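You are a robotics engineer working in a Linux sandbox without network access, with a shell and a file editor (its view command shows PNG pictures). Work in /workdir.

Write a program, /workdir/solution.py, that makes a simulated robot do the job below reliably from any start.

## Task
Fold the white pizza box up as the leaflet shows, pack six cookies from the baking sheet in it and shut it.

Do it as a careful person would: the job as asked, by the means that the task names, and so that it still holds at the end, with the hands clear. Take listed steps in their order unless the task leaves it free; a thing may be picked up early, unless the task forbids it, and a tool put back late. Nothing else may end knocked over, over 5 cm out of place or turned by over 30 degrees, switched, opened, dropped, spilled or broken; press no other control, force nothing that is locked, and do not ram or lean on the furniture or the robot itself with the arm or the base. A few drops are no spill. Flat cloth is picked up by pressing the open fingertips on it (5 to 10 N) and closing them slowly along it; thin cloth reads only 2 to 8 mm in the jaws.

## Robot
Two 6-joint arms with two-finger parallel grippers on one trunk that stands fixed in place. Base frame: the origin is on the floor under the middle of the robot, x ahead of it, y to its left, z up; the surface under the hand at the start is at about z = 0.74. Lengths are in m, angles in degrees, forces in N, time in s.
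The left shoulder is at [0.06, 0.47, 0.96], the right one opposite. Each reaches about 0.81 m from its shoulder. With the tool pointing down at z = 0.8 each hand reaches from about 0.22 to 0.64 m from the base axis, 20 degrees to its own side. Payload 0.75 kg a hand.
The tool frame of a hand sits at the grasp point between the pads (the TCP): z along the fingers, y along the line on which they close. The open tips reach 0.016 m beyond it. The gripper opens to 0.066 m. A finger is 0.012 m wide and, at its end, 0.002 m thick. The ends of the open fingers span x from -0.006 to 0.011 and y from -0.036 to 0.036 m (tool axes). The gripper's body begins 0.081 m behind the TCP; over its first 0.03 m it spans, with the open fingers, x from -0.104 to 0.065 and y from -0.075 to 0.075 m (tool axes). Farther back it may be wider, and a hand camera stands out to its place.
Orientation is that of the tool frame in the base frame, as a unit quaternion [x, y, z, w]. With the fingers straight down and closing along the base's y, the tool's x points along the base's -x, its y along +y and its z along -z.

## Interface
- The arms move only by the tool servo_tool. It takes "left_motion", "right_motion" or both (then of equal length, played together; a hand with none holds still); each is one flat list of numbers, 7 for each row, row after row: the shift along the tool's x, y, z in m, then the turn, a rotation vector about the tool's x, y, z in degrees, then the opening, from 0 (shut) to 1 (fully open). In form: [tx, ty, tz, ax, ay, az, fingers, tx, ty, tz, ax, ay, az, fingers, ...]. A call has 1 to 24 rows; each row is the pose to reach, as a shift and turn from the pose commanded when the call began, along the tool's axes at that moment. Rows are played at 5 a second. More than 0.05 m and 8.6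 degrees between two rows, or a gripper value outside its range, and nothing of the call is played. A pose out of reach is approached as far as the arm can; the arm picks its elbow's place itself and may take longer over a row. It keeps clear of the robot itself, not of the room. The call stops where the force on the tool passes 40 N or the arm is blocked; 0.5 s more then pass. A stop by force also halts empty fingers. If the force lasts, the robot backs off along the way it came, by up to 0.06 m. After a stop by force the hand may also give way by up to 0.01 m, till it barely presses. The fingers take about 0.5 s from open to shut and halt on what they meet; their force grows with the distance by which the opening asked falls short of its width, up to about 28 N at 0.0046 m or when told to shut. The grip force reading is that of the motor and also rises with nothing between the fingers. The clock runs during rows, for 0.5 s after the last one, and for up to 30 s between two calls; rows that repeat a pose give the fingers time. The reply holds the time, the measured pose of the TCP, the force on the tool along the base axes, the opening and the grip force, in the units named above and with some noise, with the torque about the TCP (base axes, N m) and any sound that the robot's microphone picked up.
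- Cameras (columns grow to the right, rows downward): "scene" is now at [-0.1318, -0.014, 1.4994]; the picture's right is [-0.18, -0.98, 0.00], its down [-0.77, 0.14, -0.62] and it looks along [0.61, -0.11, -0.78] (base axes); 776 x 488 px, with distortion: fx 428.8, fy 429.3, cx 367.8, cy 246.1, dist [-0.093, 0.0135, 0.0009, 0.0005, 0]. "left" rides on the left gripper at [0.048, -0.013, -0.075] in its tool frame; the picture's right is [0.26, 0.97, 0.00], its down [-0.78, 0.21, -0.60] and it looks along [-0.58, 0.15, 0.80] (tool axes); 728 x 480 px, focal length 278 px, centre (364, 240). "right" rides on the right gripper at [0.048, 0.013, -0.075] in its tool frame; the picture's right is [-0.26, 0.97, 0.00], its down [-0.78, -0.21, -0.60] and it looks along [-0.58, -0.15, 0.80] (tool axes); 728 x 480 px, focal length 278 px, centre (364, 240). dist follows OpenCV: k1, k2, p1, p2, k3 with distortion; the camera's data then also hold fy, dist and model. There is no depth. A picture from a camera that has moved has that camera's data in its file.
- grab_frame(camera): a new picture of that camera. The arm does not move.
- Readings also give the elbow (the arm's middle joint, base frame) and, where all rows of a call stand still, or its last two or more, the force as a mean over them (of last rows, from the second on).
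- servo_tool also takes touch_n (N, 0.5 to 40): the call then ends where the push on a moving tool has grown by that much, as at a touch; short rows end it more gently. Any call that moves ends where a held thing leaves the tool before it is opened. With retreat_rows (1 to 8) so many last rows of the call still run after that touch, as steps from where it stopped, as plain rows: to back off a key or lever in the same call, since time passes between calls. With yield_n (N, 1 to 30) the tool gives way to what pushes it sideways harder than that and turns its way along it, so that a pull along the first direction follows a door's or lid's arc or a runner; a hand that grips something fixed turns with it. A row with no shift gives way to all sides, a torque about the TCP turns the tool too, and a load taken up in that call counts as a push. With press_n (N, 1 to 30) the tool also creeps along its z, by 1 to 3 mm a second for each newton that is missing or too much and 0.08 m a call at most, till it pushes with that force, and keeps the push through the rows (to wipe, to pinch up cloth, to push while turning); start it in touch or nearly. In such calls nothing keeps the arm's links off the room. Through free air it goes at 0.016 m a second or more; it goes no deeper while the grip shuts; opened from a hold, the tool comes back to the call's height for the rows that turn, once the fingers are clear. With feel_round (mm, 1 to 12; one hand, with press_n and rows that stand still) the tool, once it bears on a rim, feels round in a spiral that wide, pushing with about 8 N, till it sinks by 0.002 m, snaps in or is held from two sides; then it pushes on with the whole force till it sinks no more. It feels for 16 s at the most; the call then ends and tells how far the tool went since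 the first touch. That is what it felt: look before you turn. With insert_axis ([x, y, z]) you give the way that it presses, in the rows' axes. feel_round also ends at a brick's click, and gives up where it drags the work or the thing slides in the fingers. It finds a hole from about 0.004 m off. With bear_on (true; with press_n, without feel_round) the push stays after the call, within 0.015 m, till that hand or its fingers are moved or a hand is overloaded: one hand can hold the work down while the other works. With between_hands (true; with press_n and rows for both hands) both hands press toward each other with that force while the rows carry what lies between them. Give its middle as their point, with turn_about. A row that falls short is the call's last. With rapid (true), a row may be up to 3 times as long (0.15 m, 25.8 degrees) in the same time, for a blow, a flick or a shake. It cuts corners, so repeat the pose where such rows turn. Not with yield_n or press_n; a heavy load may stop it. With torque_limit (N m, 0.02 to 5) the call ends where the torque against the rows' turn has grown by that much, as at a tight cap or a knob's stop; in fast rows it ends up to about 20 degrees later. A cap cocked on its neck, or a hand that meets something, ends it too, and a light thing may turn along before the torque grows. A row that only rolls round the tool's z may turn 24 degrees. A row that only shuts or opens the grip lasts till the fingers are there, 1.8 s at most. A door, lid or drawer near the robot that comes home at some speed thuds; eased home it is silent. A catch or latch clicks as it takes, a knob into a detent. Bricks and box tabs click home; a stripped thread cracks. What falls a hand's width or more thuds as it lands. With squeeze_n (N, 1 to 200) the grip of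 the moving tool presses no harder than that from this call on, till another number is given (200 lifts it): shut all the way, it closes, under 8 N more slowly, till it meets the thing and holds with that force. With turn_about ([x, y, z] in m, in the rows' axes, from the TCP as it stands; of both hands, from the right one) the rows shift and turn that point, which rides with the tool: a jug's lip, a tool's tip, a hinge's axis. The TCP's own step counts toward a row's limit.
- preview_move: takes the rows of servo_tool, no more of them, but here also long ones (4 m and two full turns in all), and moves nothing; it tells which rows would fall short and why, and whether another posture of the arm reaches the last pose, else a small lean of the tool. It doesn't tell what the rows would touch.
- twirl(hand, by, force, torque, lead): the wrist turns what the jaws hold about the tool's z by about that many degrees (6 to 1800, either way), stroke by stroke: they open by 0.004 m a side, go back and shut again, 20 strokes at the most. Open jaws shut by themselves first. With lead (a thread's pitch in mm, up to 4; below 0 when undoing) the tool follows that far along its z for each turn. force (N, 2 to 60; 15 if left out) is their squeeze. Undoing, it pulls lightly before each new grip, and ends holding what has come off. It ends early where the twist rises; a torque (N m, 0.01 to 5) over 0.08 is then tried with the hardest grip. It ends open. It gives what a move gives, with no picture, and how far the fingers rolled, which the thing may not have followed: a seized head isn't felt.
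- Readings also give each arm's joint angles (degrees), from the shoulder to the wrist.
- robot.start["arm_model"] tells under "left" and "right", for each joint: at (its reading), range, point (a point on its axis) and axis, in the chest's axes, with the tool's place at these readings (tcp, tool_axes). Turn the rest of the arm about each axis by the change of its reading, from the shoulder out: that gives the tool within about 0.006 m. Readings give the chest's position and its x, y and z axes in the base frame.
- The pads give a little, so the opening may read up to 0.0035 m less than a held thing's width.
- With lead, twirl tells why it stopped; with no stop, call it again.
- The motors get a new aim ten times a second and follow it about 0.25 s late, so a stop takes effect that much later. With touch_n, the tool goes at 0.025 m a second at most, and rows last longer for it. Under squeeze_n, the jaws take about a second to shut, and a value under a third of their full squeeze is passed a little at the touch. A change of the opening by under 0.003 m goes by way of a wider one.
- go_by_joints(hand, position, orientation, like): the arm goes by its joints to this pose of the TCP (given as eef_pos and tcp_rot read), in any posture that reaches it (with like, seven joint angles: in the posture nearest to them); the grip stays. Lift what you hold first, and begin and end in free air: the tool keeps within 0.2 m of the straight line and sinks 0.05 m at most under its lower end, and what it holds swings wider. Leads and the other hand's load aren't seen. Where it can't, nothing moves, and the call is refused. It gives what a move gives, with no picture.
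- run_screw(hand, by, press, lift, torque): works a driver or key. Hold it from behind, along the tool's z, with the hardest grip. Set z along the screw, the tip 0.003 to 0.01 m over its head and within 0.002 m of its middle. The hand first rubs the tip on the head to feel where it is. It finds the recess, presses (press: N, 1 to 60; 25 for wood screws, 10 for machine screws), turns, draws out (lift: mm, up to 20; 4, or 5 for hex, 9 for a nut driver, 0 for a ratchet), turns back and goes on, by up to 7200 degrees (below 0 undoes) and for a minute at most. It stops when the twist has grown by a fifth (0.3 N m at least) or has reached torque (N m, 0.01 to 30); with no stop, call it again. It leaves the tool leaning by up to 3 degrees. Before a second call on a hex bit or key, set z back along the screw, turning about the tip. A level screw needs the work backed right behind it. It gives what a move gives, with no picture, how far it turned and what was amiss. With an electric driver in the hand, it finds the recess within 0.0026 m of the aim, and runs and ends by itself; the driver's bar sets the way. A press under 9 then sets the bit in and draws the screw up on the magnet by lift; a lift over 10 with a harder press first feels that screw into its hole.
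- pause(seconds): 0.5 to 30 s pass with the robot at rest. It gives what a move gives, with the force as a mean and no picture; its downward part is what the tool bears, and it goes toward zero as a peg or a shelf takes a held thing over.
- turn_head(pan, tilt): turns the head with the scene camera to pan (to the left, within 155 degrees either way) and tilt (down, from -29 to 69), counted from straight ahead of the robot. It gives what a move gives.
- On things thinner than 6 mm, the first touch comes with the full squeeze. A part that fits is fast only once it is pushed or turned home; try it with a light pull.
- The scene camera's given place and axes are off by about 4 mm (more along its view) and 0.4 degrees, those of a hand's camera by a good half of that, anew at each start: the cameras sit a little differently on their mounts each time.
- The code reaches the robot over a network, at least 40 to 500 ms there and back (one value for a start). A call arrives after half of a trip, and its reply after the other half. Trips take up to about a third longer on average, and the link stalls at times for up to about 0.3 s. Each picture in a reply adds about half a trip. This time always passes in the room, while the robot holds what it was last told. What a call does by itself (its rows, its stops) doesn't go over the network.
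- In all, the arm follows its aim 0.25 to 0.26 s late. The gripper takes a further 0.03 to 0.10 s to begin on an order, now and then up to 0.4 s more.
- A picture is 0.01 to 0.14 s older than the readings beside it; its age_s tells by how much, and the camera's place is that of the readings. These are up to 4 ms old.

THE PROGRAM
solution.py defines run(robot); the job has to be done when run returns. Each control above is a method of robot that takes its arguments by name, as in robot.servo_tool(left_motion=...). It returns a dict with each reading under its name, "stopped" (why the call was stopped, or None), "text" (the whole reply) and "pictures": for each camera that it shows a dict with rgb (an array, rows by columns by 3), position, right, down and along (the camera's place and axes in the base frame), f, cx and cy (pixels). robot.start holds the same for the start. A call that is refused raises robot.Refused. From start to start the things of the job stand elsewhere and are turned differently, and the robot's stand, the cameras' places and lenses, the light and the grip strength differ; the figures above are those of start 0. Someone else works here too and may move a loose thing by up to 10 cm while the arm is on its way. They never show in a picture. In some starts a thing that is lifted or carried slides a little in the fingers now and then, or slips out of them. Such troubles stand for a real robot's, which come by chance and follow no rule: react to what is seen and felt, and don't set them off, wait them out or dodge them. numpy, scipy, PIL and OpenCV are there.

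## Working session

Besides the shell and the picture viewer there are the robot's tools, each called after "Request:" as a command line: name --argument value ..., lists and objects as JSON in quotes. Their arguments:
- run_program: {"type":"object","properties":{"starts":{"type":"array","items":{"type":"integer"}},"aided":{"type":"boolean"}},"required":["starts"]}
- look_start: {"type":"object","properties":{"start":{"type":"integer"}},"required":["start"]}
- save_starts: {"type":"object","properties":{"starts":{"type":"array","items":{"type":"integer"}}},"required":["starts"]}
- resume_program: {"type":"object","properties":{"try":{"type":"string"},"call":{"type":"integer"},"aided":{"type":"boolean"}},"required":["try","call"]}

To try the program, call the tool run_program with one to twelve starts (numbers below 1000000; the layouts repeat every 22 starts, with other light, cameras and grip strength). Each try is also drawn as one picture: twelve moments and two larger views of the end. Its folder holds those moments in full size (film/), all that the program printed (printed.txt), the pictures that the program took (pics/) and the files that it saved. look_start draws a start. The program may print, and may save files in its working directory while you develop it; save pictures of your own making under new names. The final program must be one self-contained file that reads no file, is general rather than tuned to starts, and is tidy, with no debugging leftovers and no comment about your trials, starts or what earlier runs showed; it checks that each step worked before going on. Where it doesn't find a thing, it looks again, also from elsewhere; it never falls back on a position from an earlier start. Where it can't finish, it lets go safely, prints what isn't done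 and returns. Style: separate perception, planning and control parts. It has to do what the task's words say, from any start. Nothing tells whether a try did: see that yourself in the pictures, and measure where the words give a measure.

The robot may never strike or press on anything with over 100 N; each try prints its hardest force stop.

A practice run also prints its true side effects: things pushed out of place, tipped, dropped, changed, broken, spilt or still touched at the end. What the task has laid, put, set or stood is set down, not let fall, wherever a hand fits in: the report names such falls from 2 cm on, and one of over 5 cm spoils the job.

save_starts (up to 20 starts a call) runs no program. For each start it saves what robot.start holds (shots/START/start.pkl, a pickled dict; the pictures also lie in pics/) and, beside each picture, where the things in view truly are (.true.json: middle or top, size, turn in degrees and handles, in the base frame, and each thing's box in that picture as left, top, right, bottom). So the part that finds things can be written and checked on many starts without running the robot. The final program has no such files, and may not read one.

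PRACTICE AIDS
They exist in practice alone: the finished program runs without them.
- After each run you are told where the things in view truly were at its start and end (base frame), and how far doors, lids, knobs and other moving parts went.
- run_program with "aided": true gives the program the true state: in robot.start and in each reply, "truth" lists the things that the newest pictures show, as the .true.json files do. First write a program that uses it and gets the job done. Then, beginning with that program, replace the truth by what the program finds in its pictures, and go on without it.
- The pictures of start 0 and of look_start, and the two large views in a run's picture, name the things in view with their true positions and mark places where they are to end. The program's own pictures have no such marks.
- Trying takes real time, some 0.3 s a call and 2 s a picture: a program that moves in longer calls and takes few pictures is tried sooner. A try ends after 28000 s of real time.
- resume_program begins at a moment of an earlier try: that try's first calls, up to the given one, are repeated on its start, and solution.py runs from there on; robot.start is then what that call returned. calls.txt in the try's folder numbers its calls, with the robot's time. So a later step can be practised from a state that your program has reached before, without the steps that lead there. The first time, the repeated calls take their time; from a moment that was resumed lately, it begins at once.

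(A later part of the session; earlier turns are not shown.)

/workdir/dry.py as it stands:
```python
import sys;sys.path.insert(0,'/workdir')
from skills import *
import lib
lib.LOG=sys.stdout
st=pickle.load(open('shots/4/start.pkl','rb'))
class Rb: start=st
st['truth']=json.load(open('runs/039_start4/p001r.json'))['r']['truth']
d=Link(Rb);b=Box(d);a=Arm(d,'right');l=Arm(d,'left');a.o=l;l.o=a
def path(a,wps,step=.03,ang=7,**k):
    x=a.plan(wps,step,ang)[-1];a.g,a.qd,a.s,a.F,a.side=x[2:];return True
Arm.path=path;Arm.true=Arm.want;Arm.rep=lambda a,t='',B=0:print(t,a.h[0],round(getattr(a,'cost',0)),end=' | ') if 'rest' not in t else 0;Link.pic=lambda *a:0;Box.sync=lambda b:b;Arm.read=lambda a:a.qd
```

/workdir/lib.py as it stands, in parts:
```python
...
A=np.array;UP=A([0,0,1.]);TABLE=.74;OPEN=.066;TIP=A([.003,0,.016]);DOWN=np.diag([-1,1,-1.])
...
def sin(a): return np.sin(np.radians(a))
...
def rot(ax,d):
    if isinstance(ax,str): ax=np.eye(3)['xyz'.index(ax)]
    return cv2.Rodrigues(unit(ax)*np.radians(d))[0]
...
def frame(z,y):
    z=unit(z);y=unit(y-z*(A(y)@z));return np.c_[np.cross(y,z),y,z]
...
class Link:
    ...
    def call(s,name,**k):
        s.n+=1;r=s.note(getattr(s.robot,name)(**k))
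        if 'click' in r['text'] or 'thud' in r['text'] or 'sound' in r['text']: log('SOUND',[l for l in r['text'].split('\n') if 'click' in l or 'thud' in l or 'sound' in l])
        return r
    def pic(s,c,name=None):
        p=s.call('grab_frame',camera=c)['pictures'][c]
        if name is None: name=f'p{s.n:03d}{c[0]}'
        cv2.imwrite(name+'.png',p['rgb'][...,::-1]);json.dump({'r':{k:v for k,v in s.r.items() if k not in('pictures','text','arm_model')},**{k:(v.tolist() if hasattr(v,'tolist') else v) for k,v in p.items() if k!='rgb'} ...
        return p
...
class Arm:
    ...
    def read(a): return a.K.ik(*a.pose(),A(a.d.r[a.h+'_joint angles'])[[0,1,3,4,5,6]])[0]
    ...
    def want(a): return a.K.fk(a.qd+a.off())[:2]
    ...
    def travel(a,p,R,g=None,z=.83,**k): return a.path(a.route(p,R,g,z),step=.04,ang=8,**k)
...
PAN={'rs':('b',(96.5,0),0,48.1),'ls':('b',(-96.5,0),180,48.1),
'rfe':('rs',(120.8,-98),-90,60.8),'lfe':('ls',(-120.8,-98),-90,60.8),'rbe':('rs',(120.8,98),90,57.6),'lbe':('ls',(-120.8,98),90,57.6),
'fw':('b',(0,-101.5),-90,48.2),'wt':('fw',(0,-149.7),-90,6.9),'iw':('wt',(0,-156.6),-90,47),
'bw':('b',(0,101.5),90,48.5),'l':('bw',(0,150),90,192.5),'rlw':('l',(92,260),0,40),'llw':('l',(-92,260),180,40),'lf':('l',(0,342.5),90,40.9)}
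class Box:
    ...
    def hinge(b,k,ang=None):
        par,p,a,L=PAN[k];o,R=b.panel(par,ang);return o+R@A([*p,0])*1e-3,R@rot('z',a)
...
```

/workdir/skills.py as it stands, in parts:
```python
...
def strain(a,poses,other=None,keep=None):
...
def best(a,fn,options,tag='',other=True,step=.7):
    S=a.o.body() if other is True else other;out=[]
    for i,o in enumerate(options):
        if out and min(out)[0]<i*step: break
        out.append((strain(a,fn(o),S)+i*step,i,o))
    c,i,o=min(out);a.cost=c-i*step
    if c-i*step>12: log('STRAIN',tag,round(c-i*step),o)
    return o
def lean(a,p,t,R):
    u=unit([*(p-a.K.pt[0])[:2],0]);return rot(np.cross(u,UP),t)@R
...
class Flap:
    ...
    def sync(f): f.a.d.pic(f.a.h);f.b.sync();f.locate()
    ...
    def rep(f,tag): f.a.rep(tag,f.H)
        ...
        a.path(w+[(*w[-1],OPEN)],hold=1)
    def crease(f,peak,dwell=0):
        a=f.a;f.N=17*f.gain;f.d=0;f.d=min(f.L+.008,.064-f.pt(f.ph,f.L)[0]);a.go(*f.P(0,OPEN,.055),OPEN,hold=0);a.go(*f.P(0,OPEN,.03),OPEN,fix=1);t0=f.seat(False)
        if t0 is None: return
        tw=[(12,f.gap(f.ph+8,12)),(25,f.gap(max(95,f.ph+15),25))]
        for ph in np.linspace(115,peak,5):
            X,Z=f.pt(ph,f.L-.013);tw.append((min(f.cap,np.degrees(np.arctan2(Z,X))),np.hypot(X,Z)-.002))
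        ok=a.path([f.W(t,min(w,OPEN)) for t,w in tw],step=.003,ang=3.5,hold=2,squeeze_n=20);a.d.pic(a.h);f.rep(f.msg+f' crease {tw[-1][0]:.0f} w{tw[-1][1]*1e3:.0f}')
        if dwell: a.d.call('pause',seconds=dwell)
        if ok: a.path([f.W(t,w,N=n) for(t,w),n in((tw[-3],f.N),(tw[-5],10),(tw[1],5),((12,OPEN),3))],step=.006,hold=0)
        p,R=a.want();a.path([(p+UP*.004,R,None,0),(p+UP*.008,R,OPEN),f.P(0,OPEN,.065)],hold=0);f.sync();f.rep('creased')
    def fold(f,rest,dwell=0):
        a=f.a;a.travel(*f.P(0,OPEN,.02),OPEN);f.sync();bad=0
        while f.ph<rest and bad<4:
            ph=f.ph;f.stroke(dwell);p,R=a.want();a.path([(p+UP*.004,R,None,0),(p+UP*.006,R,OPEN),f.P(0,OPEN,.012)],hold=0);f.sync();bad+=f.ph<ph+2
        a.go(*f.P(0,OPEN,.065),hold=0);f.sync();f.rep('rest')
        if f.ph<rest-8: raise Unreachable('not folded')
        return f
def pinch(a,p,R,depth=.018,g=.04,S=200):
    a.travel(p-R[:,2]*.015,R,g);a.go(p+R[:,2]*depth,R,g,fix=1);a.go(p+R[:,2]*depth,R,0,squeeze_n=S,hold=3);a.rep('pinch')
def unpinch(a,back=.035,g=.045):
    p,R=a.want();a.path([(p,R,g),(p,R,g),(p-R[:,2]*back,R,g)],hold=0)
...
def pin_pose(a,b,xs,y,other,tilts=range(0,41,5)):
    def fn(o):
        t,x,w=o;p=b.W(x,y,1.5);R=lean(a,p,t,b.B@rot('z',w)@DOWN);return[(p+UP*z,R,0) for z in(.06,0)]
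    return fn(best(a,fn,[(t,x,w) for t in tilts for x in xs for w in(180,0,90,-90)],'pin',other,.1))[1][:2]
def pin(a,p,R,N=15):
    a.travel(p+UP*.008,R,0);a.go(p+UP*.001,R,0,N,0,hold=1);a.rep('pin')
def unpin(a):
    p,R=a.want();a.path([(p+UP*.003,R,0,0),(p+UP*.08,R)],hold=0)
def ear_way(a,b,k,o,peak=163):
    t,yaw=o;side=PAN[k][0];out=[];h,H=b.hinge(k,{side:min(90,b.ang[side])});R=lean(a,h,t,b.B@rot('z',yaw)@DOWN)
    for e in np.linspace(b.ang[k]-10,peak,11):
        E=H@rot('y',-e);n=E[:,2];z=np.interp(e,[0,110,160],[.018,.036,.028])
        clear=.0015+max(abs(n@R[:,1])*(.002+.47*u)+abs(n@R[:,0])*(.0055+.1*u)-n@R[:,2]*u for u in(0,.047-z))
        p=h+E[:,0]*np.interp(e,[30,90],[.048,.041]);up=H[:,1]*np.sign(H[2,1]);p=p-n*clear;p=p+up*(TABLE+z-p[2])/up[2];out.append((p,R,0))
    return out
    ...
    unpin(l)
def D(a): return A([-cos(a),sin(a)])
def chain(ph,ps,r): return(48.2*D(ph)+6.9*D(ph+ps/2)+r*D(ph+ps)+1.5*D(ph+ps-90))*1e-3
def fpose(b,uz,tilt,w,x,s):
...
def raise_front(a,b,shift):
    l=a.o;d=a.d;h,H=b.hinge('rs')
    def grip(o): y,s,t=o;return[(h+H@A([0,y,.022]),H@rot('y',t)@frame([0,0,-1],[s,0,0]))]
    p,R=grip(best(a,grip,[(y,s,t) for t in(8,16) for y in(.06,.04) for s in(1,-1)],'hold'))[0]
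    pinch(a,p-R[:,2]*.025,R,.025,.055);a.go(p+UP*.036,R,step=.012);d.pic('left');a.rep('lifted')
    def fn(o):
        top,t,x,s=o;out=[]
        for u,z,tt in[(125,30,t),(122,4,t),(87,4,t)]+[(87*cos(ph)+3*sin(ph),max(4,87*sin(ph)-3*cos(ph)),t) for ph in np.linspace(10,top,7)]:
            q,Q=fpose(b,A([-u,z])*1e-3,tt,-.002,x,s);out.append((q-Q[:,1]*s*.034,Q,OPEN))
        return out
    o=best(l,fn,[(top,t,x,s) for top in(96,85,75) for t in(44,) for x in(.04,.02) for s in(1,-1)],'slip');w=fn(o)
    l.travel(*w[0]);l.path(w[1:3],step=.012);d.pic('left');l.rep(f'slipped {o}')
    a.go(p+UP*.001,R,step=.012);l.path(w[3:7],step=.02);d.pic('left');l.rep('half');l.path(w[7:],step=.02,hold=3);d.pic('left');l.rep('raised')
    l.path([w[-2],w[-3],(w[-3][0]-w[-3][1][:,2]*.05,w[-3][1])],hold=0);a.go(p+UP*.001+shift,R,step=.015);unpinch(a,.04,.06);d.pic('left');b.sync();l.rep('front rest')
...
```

Request:
run_program --starts '[4,6]' --aided true

```text
start 4: the program crashed; ended at 323 s after 197 calls; force stops 0; side effects: cookie box front is still touched; cookie box inner is still touched; cookie box lid is still touched; cookie box flap is still touched; cookie box right side is still touched; cookie box left dust is still touched; picture: runs/044_start4/film.png
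truly, at the start (base frame, m): white pizza box middle [0.381, -0.119, 0.741], turned 179.0 degrees; cookie middle [0.47, 0.293, 0.753], turned -70.0 degrees; white pizza box inside top [0.381, -0.121, 0.743], turned 179.0 degrees; cookie middle [0.306, 0.292, 0.753], turned 90.0 degrees; cookie middle [0.307, 0.212, 0.753], turned 140.0 degrees; cookie middle [0.388, 0.293, 0.753], turned -170.0 degrees; cookie middle [0.471, 0.213, 0.753], turned -20.0 degrees; cookie middle [0.389, 0.213, 0.753], turned -120.0 degrees; stand pillar middle [0.466, 0.402, 0.789], turned -90.0 degrees; stand pillar middle [0.518, 0.402, 0.789], turned -90.0 degrees; baking sheet middle [0.389, 0.253, 0.742], turned -90.0 degrees; wafer roll middle [0.566, 0.402, 0.783], turned -90.0 degrees; pink ice cream ball middle [0.476, 0.49, 0.771], turned -20.0 degrees; wafer roll middle [0.602, 0.402, 0.783], turned -90.0 degrees; purple ice cream ball middle [0.546, 0.49, 0.771], turned 120.0 degrees; white pizza box right front ear middle [0.263, 0.011, 0.741], turned to -0.0 degrees (shut 90.0, open 0.0)
truly, at the end (base frame, m): white pizza box middle [0.294, 0.321, 0.894], turned 145.0 degrees; cookie middle [0.47, 0.293, 0.753], turned -70.0 degrees; white pizza box inside top [0.292, 0.319, 0.894], turned 145.0 degrees; cookie middle [0.306, 0.292, 0.753], turned 90.0 degrees; cookie middle [0.307, 0.212, 0.753], turned 140.0 degrees; cookie middle [0.471, 0.213, 0.753], turned -20.0 degrees; cookie middle [0.389, 0.213, 0.753], turned -120.0 degrees; white pizza box wall top middle [0.284, 0.413, 0.973], turned to 105.6 degrees (shut 90.0, open 0.0); white pizza box inner wall middle [0.278, 0.389, 0.961], turned to 2.1 degrees (shut 90.0, open 0.0); white pizza box front wall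 middle [0.3, 0.413, 0.956], turned to 73.0 degrees (shut 90.0, open 0.0); white pizza box left lid wing middle [0.278, 0.053, 0.883], turned to 50.4 degrees (shut 90.0, open 0.0); white pizza box left front ear middle [0.349, 0.34, 1.003], turned to 143.9 degrees (shut 90.0, open 0.0); white pizza box right front ear middle [0.23, 0.42, 0.883], turned to 171.4 degrees (shut 90.0, open 0.0); white pizza box right side middle [0.213, 0.361, 0.851], turned to 88.6 degrees (shut 90.0, open 0.0); white pizza box lid middle [0.221, 0.103, 0.81], turned to 0.6 degrees (shut 90.0, open 0.0); white pizza box left side middle [0.349, 0.269, 0.974], turned to 59.1 degrees (shut 90.0, open 0.0)
truly, parts that move: white pizza box right front ear turns from 90 (shut) to 0 (open) degrees: -0 at the start, -0 to 171.4 on the way, 171.4 at the end; white pizza box front wall turns from 90 (shut) to 0 (open) degrees: -0 at the start, -0.1 to 110.9 on the way, 73 at the end; white pizza box wall top turns from 90 (shut) to 0 (open) degrees: -0 at the start, -0 to 153.2 on the way, 105.6 at the end; white pizza box right side turns from 90 (shut) to 0 (open) degrees: 0 at the start, 0 to 127.4 on the way, 88.6 at the end; white pizza box inner wall turns from 90 (shut) to 0 (open) degrees: 0 at the start, -1.6 to 11 on the way, 2.1 at the end; white pizza box left front ear turns from 90 (shut) to 0 (open) degrees: -0 at the start, -0.8 to 171 on the way, 143.9 at the end; white pizza box left side turns from 90 (shut) to 0 (open) degrees: 0 at the start, 0 to 134.5 on the way, 59.1 at the end; white pizza box back wall turns from 90 (shut) to 0 (open) degrees: -0 at the start, -0.2 to 10 on the way, 8.5 at the end
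Traceback (most recent call last):
  File "solution.py", line 22, in run
    f=Flap(a,b,k).fold(55);f.crease(165 if k!='lf' else 150)
  File "/workdir/skills.py", line 96, in fold
    a=f.a;a.travel(*f.P(0,OPEN,.02),OPEN);f.sync();bad=0
          ~~~~~~~~^^^^^^^^^^^^^^^^^^^^^^^
  File "/workdir/lib.py", line 141, in travel
    def travel(a,p,R,g=None,z=.83,**k): return a.path(a.route(p,R,g,z),step=.04,ang=8,**k)
                                               ~~~~~~^^^^^^^^^^^^^^^^^^^^^^^^^^^^^^^^^^^^^
  File "/workdir/lib.py", line 119, in path
    log('SHORT',[l for l in r['text'].split('\n') if 'short' in l][0][:200]);a.cmd=a.pose();a.qd=a.read();a.F=0;raise Unreachable('short')
                                                                                                                ^^^^^^^^^^^^^^^^^^^^^^^^^^
lib.Unreachable: short

start 6: the program crashed; ended at 424 s after 280 calls; force stops 5, the hardest at 44 N; side effects: cookie box lid is still touched; cookie box left dust is still touched; picture: runs/044_start6/film.png
truly, at the start (base frame, m): white pizza box middle [0.374, -0.221, 0.741], turned 175.0 degrees; cookie middle [0.397, 0.12, 0.753], turned -47.0 degrees; white pizza box inside top [0.374, -0.223, 0.743], turned 175.0 degrees; cookie middle [0.32, 0.142, 0.753], turned -97.0 degrees; cookie middle [0.343, 0.221, 0.753], turned 3.0 degrees; cookie middle [0.297, 0.064, 0.753], turned 163.0 degrees; cookie middle [0.373, 0.041, 0.753], turned -147.0 degrees; cookie middle [0.42, 0.198, 0.753], turned 53.0 degrees; baking sheet middle [0.358, 0.131, 0.742], turned -17.0 degrees; stand pillar middle [0.516, 0.252, 0.789], turned -90.0 degrees; stand pillar middle [0.568, 0.252, 0.789], turned -90.0 degrees; pink ice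 cream ball middle [0.526, 0.34, 0.771], turned -20.0 degrees; wafer roll middle [0.616, 0.252, 0.783], turned -90.0 degrees; white pizza box inner wall middle [0.391, -0.042, 0.741], turned to 0.0 degrees (shut 90.0, open 0.0); white pizza box wall top middle [0.388, -0.068, 0.741], turned to -0.0 degrees (shut 90.0, open 0.0); white pizza box right front ear middle [0.266, -0.083, 0.741], turned to -0.0 degrees (shut 90.0, open 0.0)
truly, at the end (base frame, m): white pizza box middle [0.445, -0.137, 0.742], turned -173.0 degrees; cookie middle [0.397, 0.12, 0.753], turned -46.0 degrees; white pizza box inside top [0.445, -0.139, 0.743], turned -173.0 degrees; cookie middle [0.32, 0.142, 0.753], turned -96.0 degrees; cookie middle [0.343, 0.221, 0.753], turned 4.0 degrees; cookie middle [0.297, 0.064, 0.753], turned 164.0 degrees; cookie middle [0.378, 0.03, 0.753], turned -143.0 degrees; cookie middle [0.42, 0.198, 0.753], turned 54.0 degrees; white pizza box left lid wing middle [0.575, -0.372, 0.758], turned to 64.3 degrees (shut 90.0, open 0.0); white pizza box lid middle [0.475, -0.381, 0.741], turned to 0.1 degrees (shut 90.0, open 0.0); white pizza box lid flap middle [0.489, -0.497, 0.742], turned to 0.6 degrees (shut 90.0, open 0.0); white pizza box left back ear middle [0.542, -0.227, 0.776], turned to 83.9 degrees (shut 90.0, open 0.0); white pizza box back wall middle [0.46, -0.262, 0.742], turned to -0.1 degrees (shut 90.0, open 0.0); white pizza box right lid wing middle [0.377, -0.397, 0.759], turned to 67.3 degrees (shut 90.0, open 0.0); box leaflet middle [0.71, -0.243, 0.873], turned -88.0 degrees; white pizza box right back ear middle [0.371, -0.247, 0.776], turned to 85.2 degrees (shut 90.0, open 0.0)
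truly, parts that move: white pizza box inner wall turns from 90 (shut) to 0 (open) degrees: 0 at the start, 0 to 11 on the way, 6.1 at the end; white pizza box wall top turns from 90 (shut) to 0 (open) degrees: -0 at the start, -0.1 to 150.1 on the way, 150.1 at the end; white pizza box right front ear turns from 90 (shut) to 0 (open) degrees: -0 at the start, -0 to 165.7 on the way, 157.2 at the end; white pizza box front wall turns from 90 (shut) to 0 (open) degrees: -0 at the start, -0.1 to 110.9 on the way, 75.8 at the end; white pizza box right side turns from 90 (shut) to 0 (open) degrees: 0 at the start, 0 to 125.8 on the way, 56.8 at the end; white pizza box left side turns from 90 (shut) to 0 (open) degrees: 0 at the start, 0 to 134.6 on the way, 59 at the end; white pizza box left front ear turns from 90 (shut) to 0 (open) degrees: -0 at the start, -1.1 to 163.2 on the way, 158.1 at the end; white pizza box back wall turns from 90 (shut) to 0 (open) degrees: -0 at the start, -0.2 to 1 on the way, -0.1 at the end
Traceback (most recent call last):
  File "solution.py", line 22, in run
    f=Flap(a,b,k).fold(55);f.crease(165 if k!='lf' else 150)
  File "/workdir/skills.py", line 98, in fold
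    ph=f.ph;f.stroke(dwell);p,R=a.want();a.path([(p+UP*.004,R,None,0),(p+UP*.006,R,OPEN),f.P(0,OPEN,.012)],hold=0);f.sync();bad+=f.ph<ph+2
            ~~~~~~~~^^^^^^^
  File "/workdir/skills.py", line 76, in stroke
    ok=a.path(way(ts,dx),hold=6 if last else 1);w=a.width();f.a.d.pic(a.h);f.rep(f.msg+f' w{seen*1e3:.0f} top {Ph[-1]:.0f} w{Wd[-1]*1e3:.0f}')
  File "/workdir/lib.py", line 119, in path
    log('SHORT',[l for l in r['text'].split('\n') if 'short' in l][0][:200]);a.cmd=a.pose();a.qd=a.read();a.F=0;raise Unreachable('short')
                                                                                                                ^^^^^^^^^^^^^^^^^^^^^^^^^^
lib.Unreachable: short
```

```bash
cd /workdir; ./lg 044 | sed -E 's/ (lbe|rbe)=(8[4-9]|9[0-2])//g; s/ d[0-9]+ z[-0-9.]+ t[-0-9.]+//; s/ 74[12]\]/]/' | grep -v 'pinch r\|carried\|ear rest'
```

```text
== /workdir/runs/044_start4
touch right 0 -0.4 [-8 -7 21]
touch left 0 2.9 [-9 12 22]
30 ls 0 sh[0.5 0.9] F23 w61 top 22 w60 r F [4 5 27] w 59.8 15 box[386 -122] 178 ls=21
39 ls 4 sh[1.0] F25 w60 top 61 w53 r F [10 6 22] w 51.6 8 box[395 -120] 177 ls=60
48 ls 22 sh[-0.0] F25 w61 top 82 w49 r F [3 3 20] w 45.1 5 box[388 -119] 178 ls=83
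57 ls 34 sh[0.1] F21 w56 top 106 w31 r F [3 4 15] w 13.4 6 box[385 -120] 178 ls=134
62 rest r F [6 5 -2] w 66.0 0 box[354 -129] -180 ls=70
78 rs 0 sh[0.9 0.7] F31 w61 top 22 w60 r F [6 6 22] w 59.4 15 box[401 -114] -180 rs=21 ls=72
87 rs 4 sh[-0.0] F24 w61 top 60 w54 r F [7 6 20] w 51.4 6 box[406 -113] 180 rs=58 ls=71
96 rs 20 sh[0.1] F20 w62 top 80 w50 r F [4 2 20] w 45.2 6 box[417 -112] 178 rs=79 ls=71
105 rs 31 sh[0.0] F19 w53 top 98 w36 r F [-2 -2 9] w 3.0 12 box[427 -113] 177 rs=127 ls=71
110 rest r F [0 -1 -3] w 65.9 0 box[427 -116] 177 rs=68 ls=71
121 pin l F [-1 2 22] w 0.0 22 box[379 -115] -180
125 ear rbe (0, -90) 11 r F [1 0 2] w 0.1 21 box[379 -115] -180 rbe=159 rs=65
131 ear lbe (0, -90) 11 r F [-3 -4 2] w 0.1 22 box[379 -115] -180 lbe=163 ls=68
STRAIN rfe 20 (0, 90)
137 pin r F [-8 -7 22] w 0.1 22 box[379 -115] -180 ls=66 rs=63
140 ear lfe (20, 90) 6 l F [-5 6 1] w 0.0 22 box[380 -114] -180 lfe=78 ls=82
142 ear lfe (20, 90) 11 l F [-8 10 1] w 0.0 22 box[380 -114] -180 lfe=160 ls=67 rs=63
STRAIN rfe 18 (0, 90)
147 ear rfe (0, 90) 6 l F [-4 7 2] w 0.0 22 box[381 -113] -180 rfe=74 rs=83
149 ear rfe (0, 90) 11 l F [-4 9 1] w 0.0 21 box[381 -113] -180 rfe=162 rs=64 ls=67
#front
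161 lifted r F [1 0 -3] w 1.9 28 box[385 -112 761] -180 t8 rs=73 rfe=85 ls=67
164 slipped (96, 44, 0.04, 1) l F [-2 3 1] w 66.1 0 box[385 -111 762] -180 t9 rs=73 rfe=85 lfe=85
167 half l F [0 1 -5] w 66.1 0 box[389 -113 744] 179 t1 iw=7 rs=81 wt=8 rfe=85 fw=41 lfe=85
169 raised l F [-3 6 2] w 66.1 0 box[388 -112 743] 180 t1 rs=81 iw=6 wt=7 rfe=91 fw=91 lfe=93
173 front rest l F [2 -4 -2] w 66.1 0 box[401 -96] 180 rs=68 rfe=86 fw=45 lfe=85
177 pin r F [-4 -3 23] w 0.0 22 box[401 -96] 180 rfe=86 rs=68 ls=67
181 roll (0, 0, 1) l F [-5 5 2] w 43.6 0 box[401 -96] 180 iw=2 wt=4 fw=92 lfe=94 rfe=94
183 roll (0, 0, 1) l F [-4 7 6] w 43.6 0 box[401 -96] 180 wt=25 iw=11 fw=108 lfe=150 rfe=149
185 roll (0, 0, 1) l F [-1 5 10] w 34.8 1 box[401 -96] 180 wt=58 iw=10 fw=111 lfe=154 rfe=154
187 roll (0, 0, 1) l F [0 1 13] w 23.4 4 box[401 -96] 180 wt=117 fw=108 iw=6 lfe=171 rfe=171
189 roll (0, 0, 1) l F [-2 4 21] w 15.8 17 box[401 -96] 180 wt=137 fw=98 lfe=168 rfe=168
191 shut l F [-5 6 31] w 15.7 17 box[401 -96] 180 wt=137 fw=98 iw=-2 lfe=168 rfe=168
193 front done l F [7 -10 -9] w 41.5 6 box[401 -95 759] -180 t10 iw=8 fw=49 wt=153 bw=10 rfe=143 lfe=143
STOP row 17 left the held thing left the tool; 
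196 #lid r F [-0 -0 0] w 0.0 22 box[295 310 910] 149 t49 iw=4 fw=55 wt=129 rfe=149 lfe=138 rs=74 ls=59 bw=8
STRAIN rlw 233 (0, 1)
SHORT right hand out of reach, approached as far as the arm can: row 11 (row 11: the arm would meet the robot's body; short by 0.033 m and 6.0 degrees)
    log('SHORT',[l for l in r['text'].split('\n') if 'short' in l][0][:200]);a.cmd=a.pose();a.qd=a.read();a.F=0;raise Unreachable('short')
                                                                                                                ^^^^^^^^^^^^^^^^^^^^^^^^^^
lib.Unreachable: short
== /workdir/runs/044_start6
touch right 0 0.2 [-2 -1 22]
touch left 0 -2.3 [-5 11 18]
29 ls 0 sh[0.3 0.8] F23 w59 top 22 w58 r F [5 2 28] w 58.3 18 box[377 -223] 175 ls=21
38 ls 4 sh[0.8] F26 w60 top 61 w53 r F [5 2 23] w 51.5 6 box[382 -221] 174 ls=59
47 ls 21 sh[-0.1] F24 w60 top 82 w48 r F [1 1 22] w 45.1 4 box[377 -221] 174 ls=83
56 ls 41 sh[0.2] F19 w56 top 124 w19 r F [1 0 19] w 15.1 4 box[379 -221] 174 ls=135
STOP row 6 right the held thing left the tool; 
61 rest r F [5 3 -2] w 66.3 0 box[351 -223] 176 ls=70
STOP row 2 right the force on the tool passed i
81 rs 0 sh[1.0 0.9] F29 w61 top 22 w60 r F [9 7 26] w 55.0 18 box[403 -223] 180 rs=21 ls=72
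89 rs 5 sh[0.4] F21 w62 top 62 w55 r F [7 2 21] w 51.4 6 box[416 -223] 178 rs=60 ls=72
98 rs 21 sh[-0.1] F22 w61 top 82 w48 r F [4 1 18] w 45.8 4 box[424 -224] 177 rs=82 ls=72
107 rs 31 sh[0.2] F16 w51 top 99 w35 r F [2 1 3] w 3.8 6 box[435 -230] 176 rs=126 ls=72
112 rest r F [-0 -1 -3] w 66.1 0 box[435 -231] 176 rs=66 ls=72
STRAIN rbe 18 (0, -90)
STRAIN rfe 29 (10, -90)
122 pin l F [-7 9 22] w 0.2 24 box[378 -220] 180
STRAIN rbe 18 (0, -90)
125 ear rbe (0, -90) 6 r F [-3 -2 1] w 0.0 26 box[381 -221] -180 rs=82
127 ear rbe (0, -90) 11 r F [2 1 1] w 0.0 26 box[381 -221] -180 rbe=162 rs=62
132 ear lbe (0, -90) 6 r F [5 0 -2] w 0.0 25 box[381 -221] 180 lbe=77 ls=83
134 ear lbe (0, -90) 11 r F [-4 -2 2] w 0.0 26 box[381 -221] 180 lbe=161 ls=70
139 ear lfe (15, -90) 6 r F [6 5 -2] w 0.0 26 box[381 -221] 180 lfe=72 ls=91 rs=61
141 ear lfe (15, -90) 11 r F [-4 -2 1] w 0.0 26 box[381 -221] 180 lfe=163 ls=68
STRAIN rfe 35 (10, -90)
146 ear rfe (10, -90) 6 r F [3 4 -3] w 0.0 26 box[381 -222] 180 rfe=72 lfe=86 rs=78 ls=68
148 ear rfe (10, -90) 11 r F [3 3 -3] w 0.0 26 box[381 -222] 180 rfe=157 rs=60 lfe=86
#front
159 lifted r F [0 -0 -3] w 1.8 33 box[382 -223 759] 180 t8 rs=74 rfe=82 ls=68
162 slipped (96, 44, 0.04, 1) l F [-2 4 3] w 65.8 0 box[383 -222 759] 179 t8 rs=74 rfe=82 lfe=86
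165 half l F [-2 6 0] w 65.8 0 box[387 -223 743] 179 t1 rs=81 iw=7 wt=8 rfe=82 fw=37 lfe=86
167 raised l F [-4 9 -0] w 65.8 0 box[387 -223 743] 179 t1 rs=81 iw=6 wt=7 rfe=89 fw=89 lfe=90
171 front rest l F [3 -5 -2] w 65.8 0 box[405 -146] 179 rs=66 rfe=83 fw=43 lfe=86
175 pin r F [-2 -2 24] w 0.0 24 box[405 -146] 179 rfe=83 ls=68 rs=66
179 roll (4, 0.05, 1) l F [-4 6 2] w 43.6 0 box[405 -146] 179 iw=3 wt=3 rfe=89 fw=89 ls=68
181 roll (4, 0.05, 1) l F [-4 9 6] w 43.6 0 box[405 -146] 179 wt=23 iw=11 fw=109 rfe=147 rs=62
183 roll (4, 0.05, 1) l F [-2 4 10] w 34.4 1 box[405 -146] 179 wt=57 iw=9 fw=111 rfe=153 rs=60
185 roll (4, 0.05, 1) l F [-1 4 8] w 23.4 2 box[405 -146] 179 wt=137 fw=92 iw=7 rfe=166 rs=58
187 roll (4, 0.05, 1) l F [-3 6 9] w 18.4 27 box[405 -146] 179 wt=148 fw=86 rfe=162 rs=58
189 shut l F [-6 5 12] w 18.3 27 box[405 -146] 179 wt=149 fw=85 rfe=162 rs=58
191 front done l F [1 -2 -3] w 40.4 0 box[405 -146] 179 wt=150 fw=76 iw=6 rfe=157 ls=59
194 #lid r F [0 1 -3] w 0.0 24 box[405 -147] 179 ls=59 rs=57 iw=6 lfe=158 rfe=157
STOP row 2 right the force on the tool passed i
STOP row 8 right the force on the tool passed i
210 rlw 0 sh[1.0 0.8] F26 w53 top 22 w52 r F [-1 0 1] w 54.2 0 box[405 -145] 179 rs=57
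STOP row 2 right the force on the tool passed i
225 rlw 1 sh[1.0 1.0 0.8] F18 w53 top 22 w52 r F [10 -0 19] w 47.1 13 box[406 -144] 179 rlw=21 rs=57
233 rlw 7 sh[0.2] F18 w60 top 76 w48 r F [5 2 21] w 46.3 6 box[413 -142] 180 rlw=74 rs=57 ls=59
242 rlw 27 sh[0.2] F14 w51 top 108 w29 r F [3 -0 2] w 2.9 12 box[423 -138] -177 rlw=128 rs=57 ls=59
247 rest r F [0 -1 -3] w 65.9 0 box[425 -140] -178 rlw=68 rs=57
255 rlw 68 sh[-0.0] F19 crease 18 w21 r F [5 0 22] w 19.5 0 box[431 -136] -174 rlw=103 rs=57 ls=59
258 creased r F [-4 -1 -1] w 66.0 0 box[437 -135] -174 rlw=68 rs=57
266 llw 1 sh[0.9] F25 w57 top 22 w56 r F [-0 -1 27] w 40.0 0 box[438 -135] -174 llw=6 rlw=68
STOP row 2 right the force on the tool passed i
SHORT right hand out of reach, approached as far as the arm can: row 12 (row 12: the arm can't take that pose from this posture; short by 0.003 m and 2.0 degrees)
    log('SHORT',[l for l in r['text'].split('\n') if 'short' in l][0][:200]);a.cmd=a.pose();a.qd=a.read();a.F=0;raise Unreachable('short')
                                                                                                                ^^^^^^^^^^^^^^^^^^^^^^^^^^
lib.Unreachable: short
```

```bash
cd /workdir
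python3 - <<'E'
s=open('skills.py').read()
s=s.replace(s[s.index("    def crease(f"):s.index("    def fold(f")],"")
s=s.replace(s[s.index('def ear_way'):s.index('def D(a)')],'''def bend_way(a,b,k,o,peak):
    t,y,yaw=o;h,H=b.hinge(k);L=PAN[k][3]*1e-3;R=lean(a,h,t,H@rot('z',yaw)@DOWN);out=[]
    for e in np.linspace(b.ang[k]-8,peak,11):
        E=H@rot('y',-e);n=E[:,2];r=L-np.interp(e,[30,100,140],[.018,.016,.011]);up=min(L-r,max(0,(L-r)*sin(e)))
        clear=.0015+max(abs(n@R[:,1])*(.002+.47*u)+abs(n@R[:,0])*(.0055+.1*u)-n@R[:,2]*u for u in(0,up))
        p=h+H[:,1]*y+E[:,0]*r-n*clear;p[2]=max(p[2],TABLE+.005);out.append((p,R,0))
    return out
def bend_options(k): return[(t,y,yaw) for t in range(0,26,5) for y in(0,.03,-.03) for yaw in(0,180)]
def bend(a,b,k,peak):
    o=best(a,lambda o:bend_way(a,b,k,o,peak),bend_options(k),k,step=.2);w=bend_way(a,b,k,o,peak)
    a.travel(w[0][0]+UP*.035,w[0][1],0);ok=a.path(w,step=.012,hold=3);a.d.pic(a.h);a.rep(f'bend {k} {o}')
    p,R=a.want();a.path(w[-2:2:-1]+[(w[3][0]+UP*.045,R)] if ok else[(p+UP*.05,R)],hold=0);a.d.pic(a.h);b.sync();a.rep('bent')
def bends(a,b,peaks,xs,y):
    l=a.o;keep=[]
    for k,peak in peaks.items(): strain(a,bend_way(a,b,k,best(a,lambda o:bend_way(a,b,k,o,peak),bend_options(k),k,None,.2),peak),None,keep)
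    pin(l,*pin_pose(l,b,xs,y,np.vstack(keep)),18);a.d.pic(l.h);b.sync()
    for k,peak in peaks.items():
        for i in range(2):
            if b.ang[k]<.6*(peak-14)-10: bend(a,b,k,peak)
    unpin(l)
def ear_way(b,k,s,peak=164,side=87):
    h,H=b.hinge(k,{PAN[k][0]:side});up=H[:,1]*np.sign(H[2,1]);out=[]
    for e in np.linspace(b.ang[k],peak,9):
        E=H@rot('y',-e);out.append((h+E[:,0]*.044+up*.009,frame(-up,E[:,2]*s),0))
    return out
def ear_cost(a,b,k): return min((strain(a,ear_way(b,k,s)),s) for s in(1,-1))
def ear(a,b,k,dwell=6):
    s=best(a,lambda s:ear_way(b,k,s),(1,-1),k);w=ear_way(b,k,s);p,R,_=w[0]
    pinch(a,p-R[:,2]*.016,R,.016,.035,12);ok=a.path(w[1:],step=.012,ang=8,hold=2);a.d.pic(a.h);a.rep(f'ear {k} {s}');a.d.call('pause',seconds=dwell)
    a.path(w[-2:3:-1],hold=0);unpinch(a,.035,.025);a.d.pic(a.h);b.sync();a.rep('ear rest')
''')
s=s.replace("def chain(ph,ps,r): return(48.2*D(ph)+6.9*D(ph+ps/2)","def chain(ph,ps,r): return(48.2*D(ph)+6.9*D(ph+min(ps*.85,90))")
s=s.replace("for t in(8,16) for y in(.06,.04)","for t in(3,10) for y in(.06,.04)")
open('skills.py','w').write(s)
E
python3 - <<'E'
from dry import *
b.B=rot('z',180);b.ang.update(ls=90,rs=90)
for k,xs in(('lfe',(.31,.335,.36,.385)),('lbe',(.335,.385)),('rfe',(.36,.385)),('rbe',(.36,.385))):
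  for x in xs:
    o=[]
    for y in np.arange(-.28,-.02,.025):
        b.o=A([x,y,.7415]);c=[ear_cost(z,b,k)[0] for z in(a,l)];o.append('RL'[int(np.argmin(c))]+str(min(99,round(min(c)))))
    print(k,x,*o)
E
```

```text
lfe 0.31 R3 R3 R3 R3 R3 R4 R18 R99 L99 L3 L2
lfe 0.335 R3 R3 R3 R3 R3 R3 R99 R99 L99 L10 L2
lfe 0.36 R3 R3 R3 R3 R3 R99 R99 L99 L99 L99 L2
lfe 0.385 R3 R3 R3 R3 R99 R99 R99 L99 L99 L99 R99
lbe 0.335 R2 R2 R2 R2 R2 R2 R2 R2 R2 R2 R2
lbe 0.385 R2 R2 R2 R2 R2 R2 R2 R2 R2 R2 R2
rfe 0.36 R3 R3 R3 R3 R3 R3 R3 R3 R4 R5 L18
rfe 0.385 R2 R3 R3 R3 R3 R3 R3 R3 R3 L16 L14
rbe 0.36 R2 R2 R2 R3 R3 R3 R3 R5 R8 R11 R13
rbe 0.385 R2 R2 R2 R2 R3 R3 R3 R3 R5 R7 R10
```

```bash
cd /workdir; ls; wc -l *.py
```

```text
__pycache__
dev.py
dev2.py
dev3.py
dry.py
lay.py
lg
lib.py
log.txt
main_dev.py
mon.py
pics
rect.py
runs
shots
skills.py
solution.py
start0
t1.py
t2.py
t3.py
t4.py
t5.py
t6.py
t7.py
t8.py
t9.py
v
vis.py
  182 dev.py
  120 dev2.py
   83 dev3.py
   11 dry.py
   17 lay.py
  204 lib.py
   24 main_dev.py
    9 mon.py
   19 rect.py
  202 skills.py
   24 solution.py
   12 t1.py
   32 t2.py
   33 t3.py
   13 t4.py
   22 t5.py
    7 t6.py
   38 t7.py
    8 t8.py
   17 t9.py
   60 vis.py
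 1137 total
```

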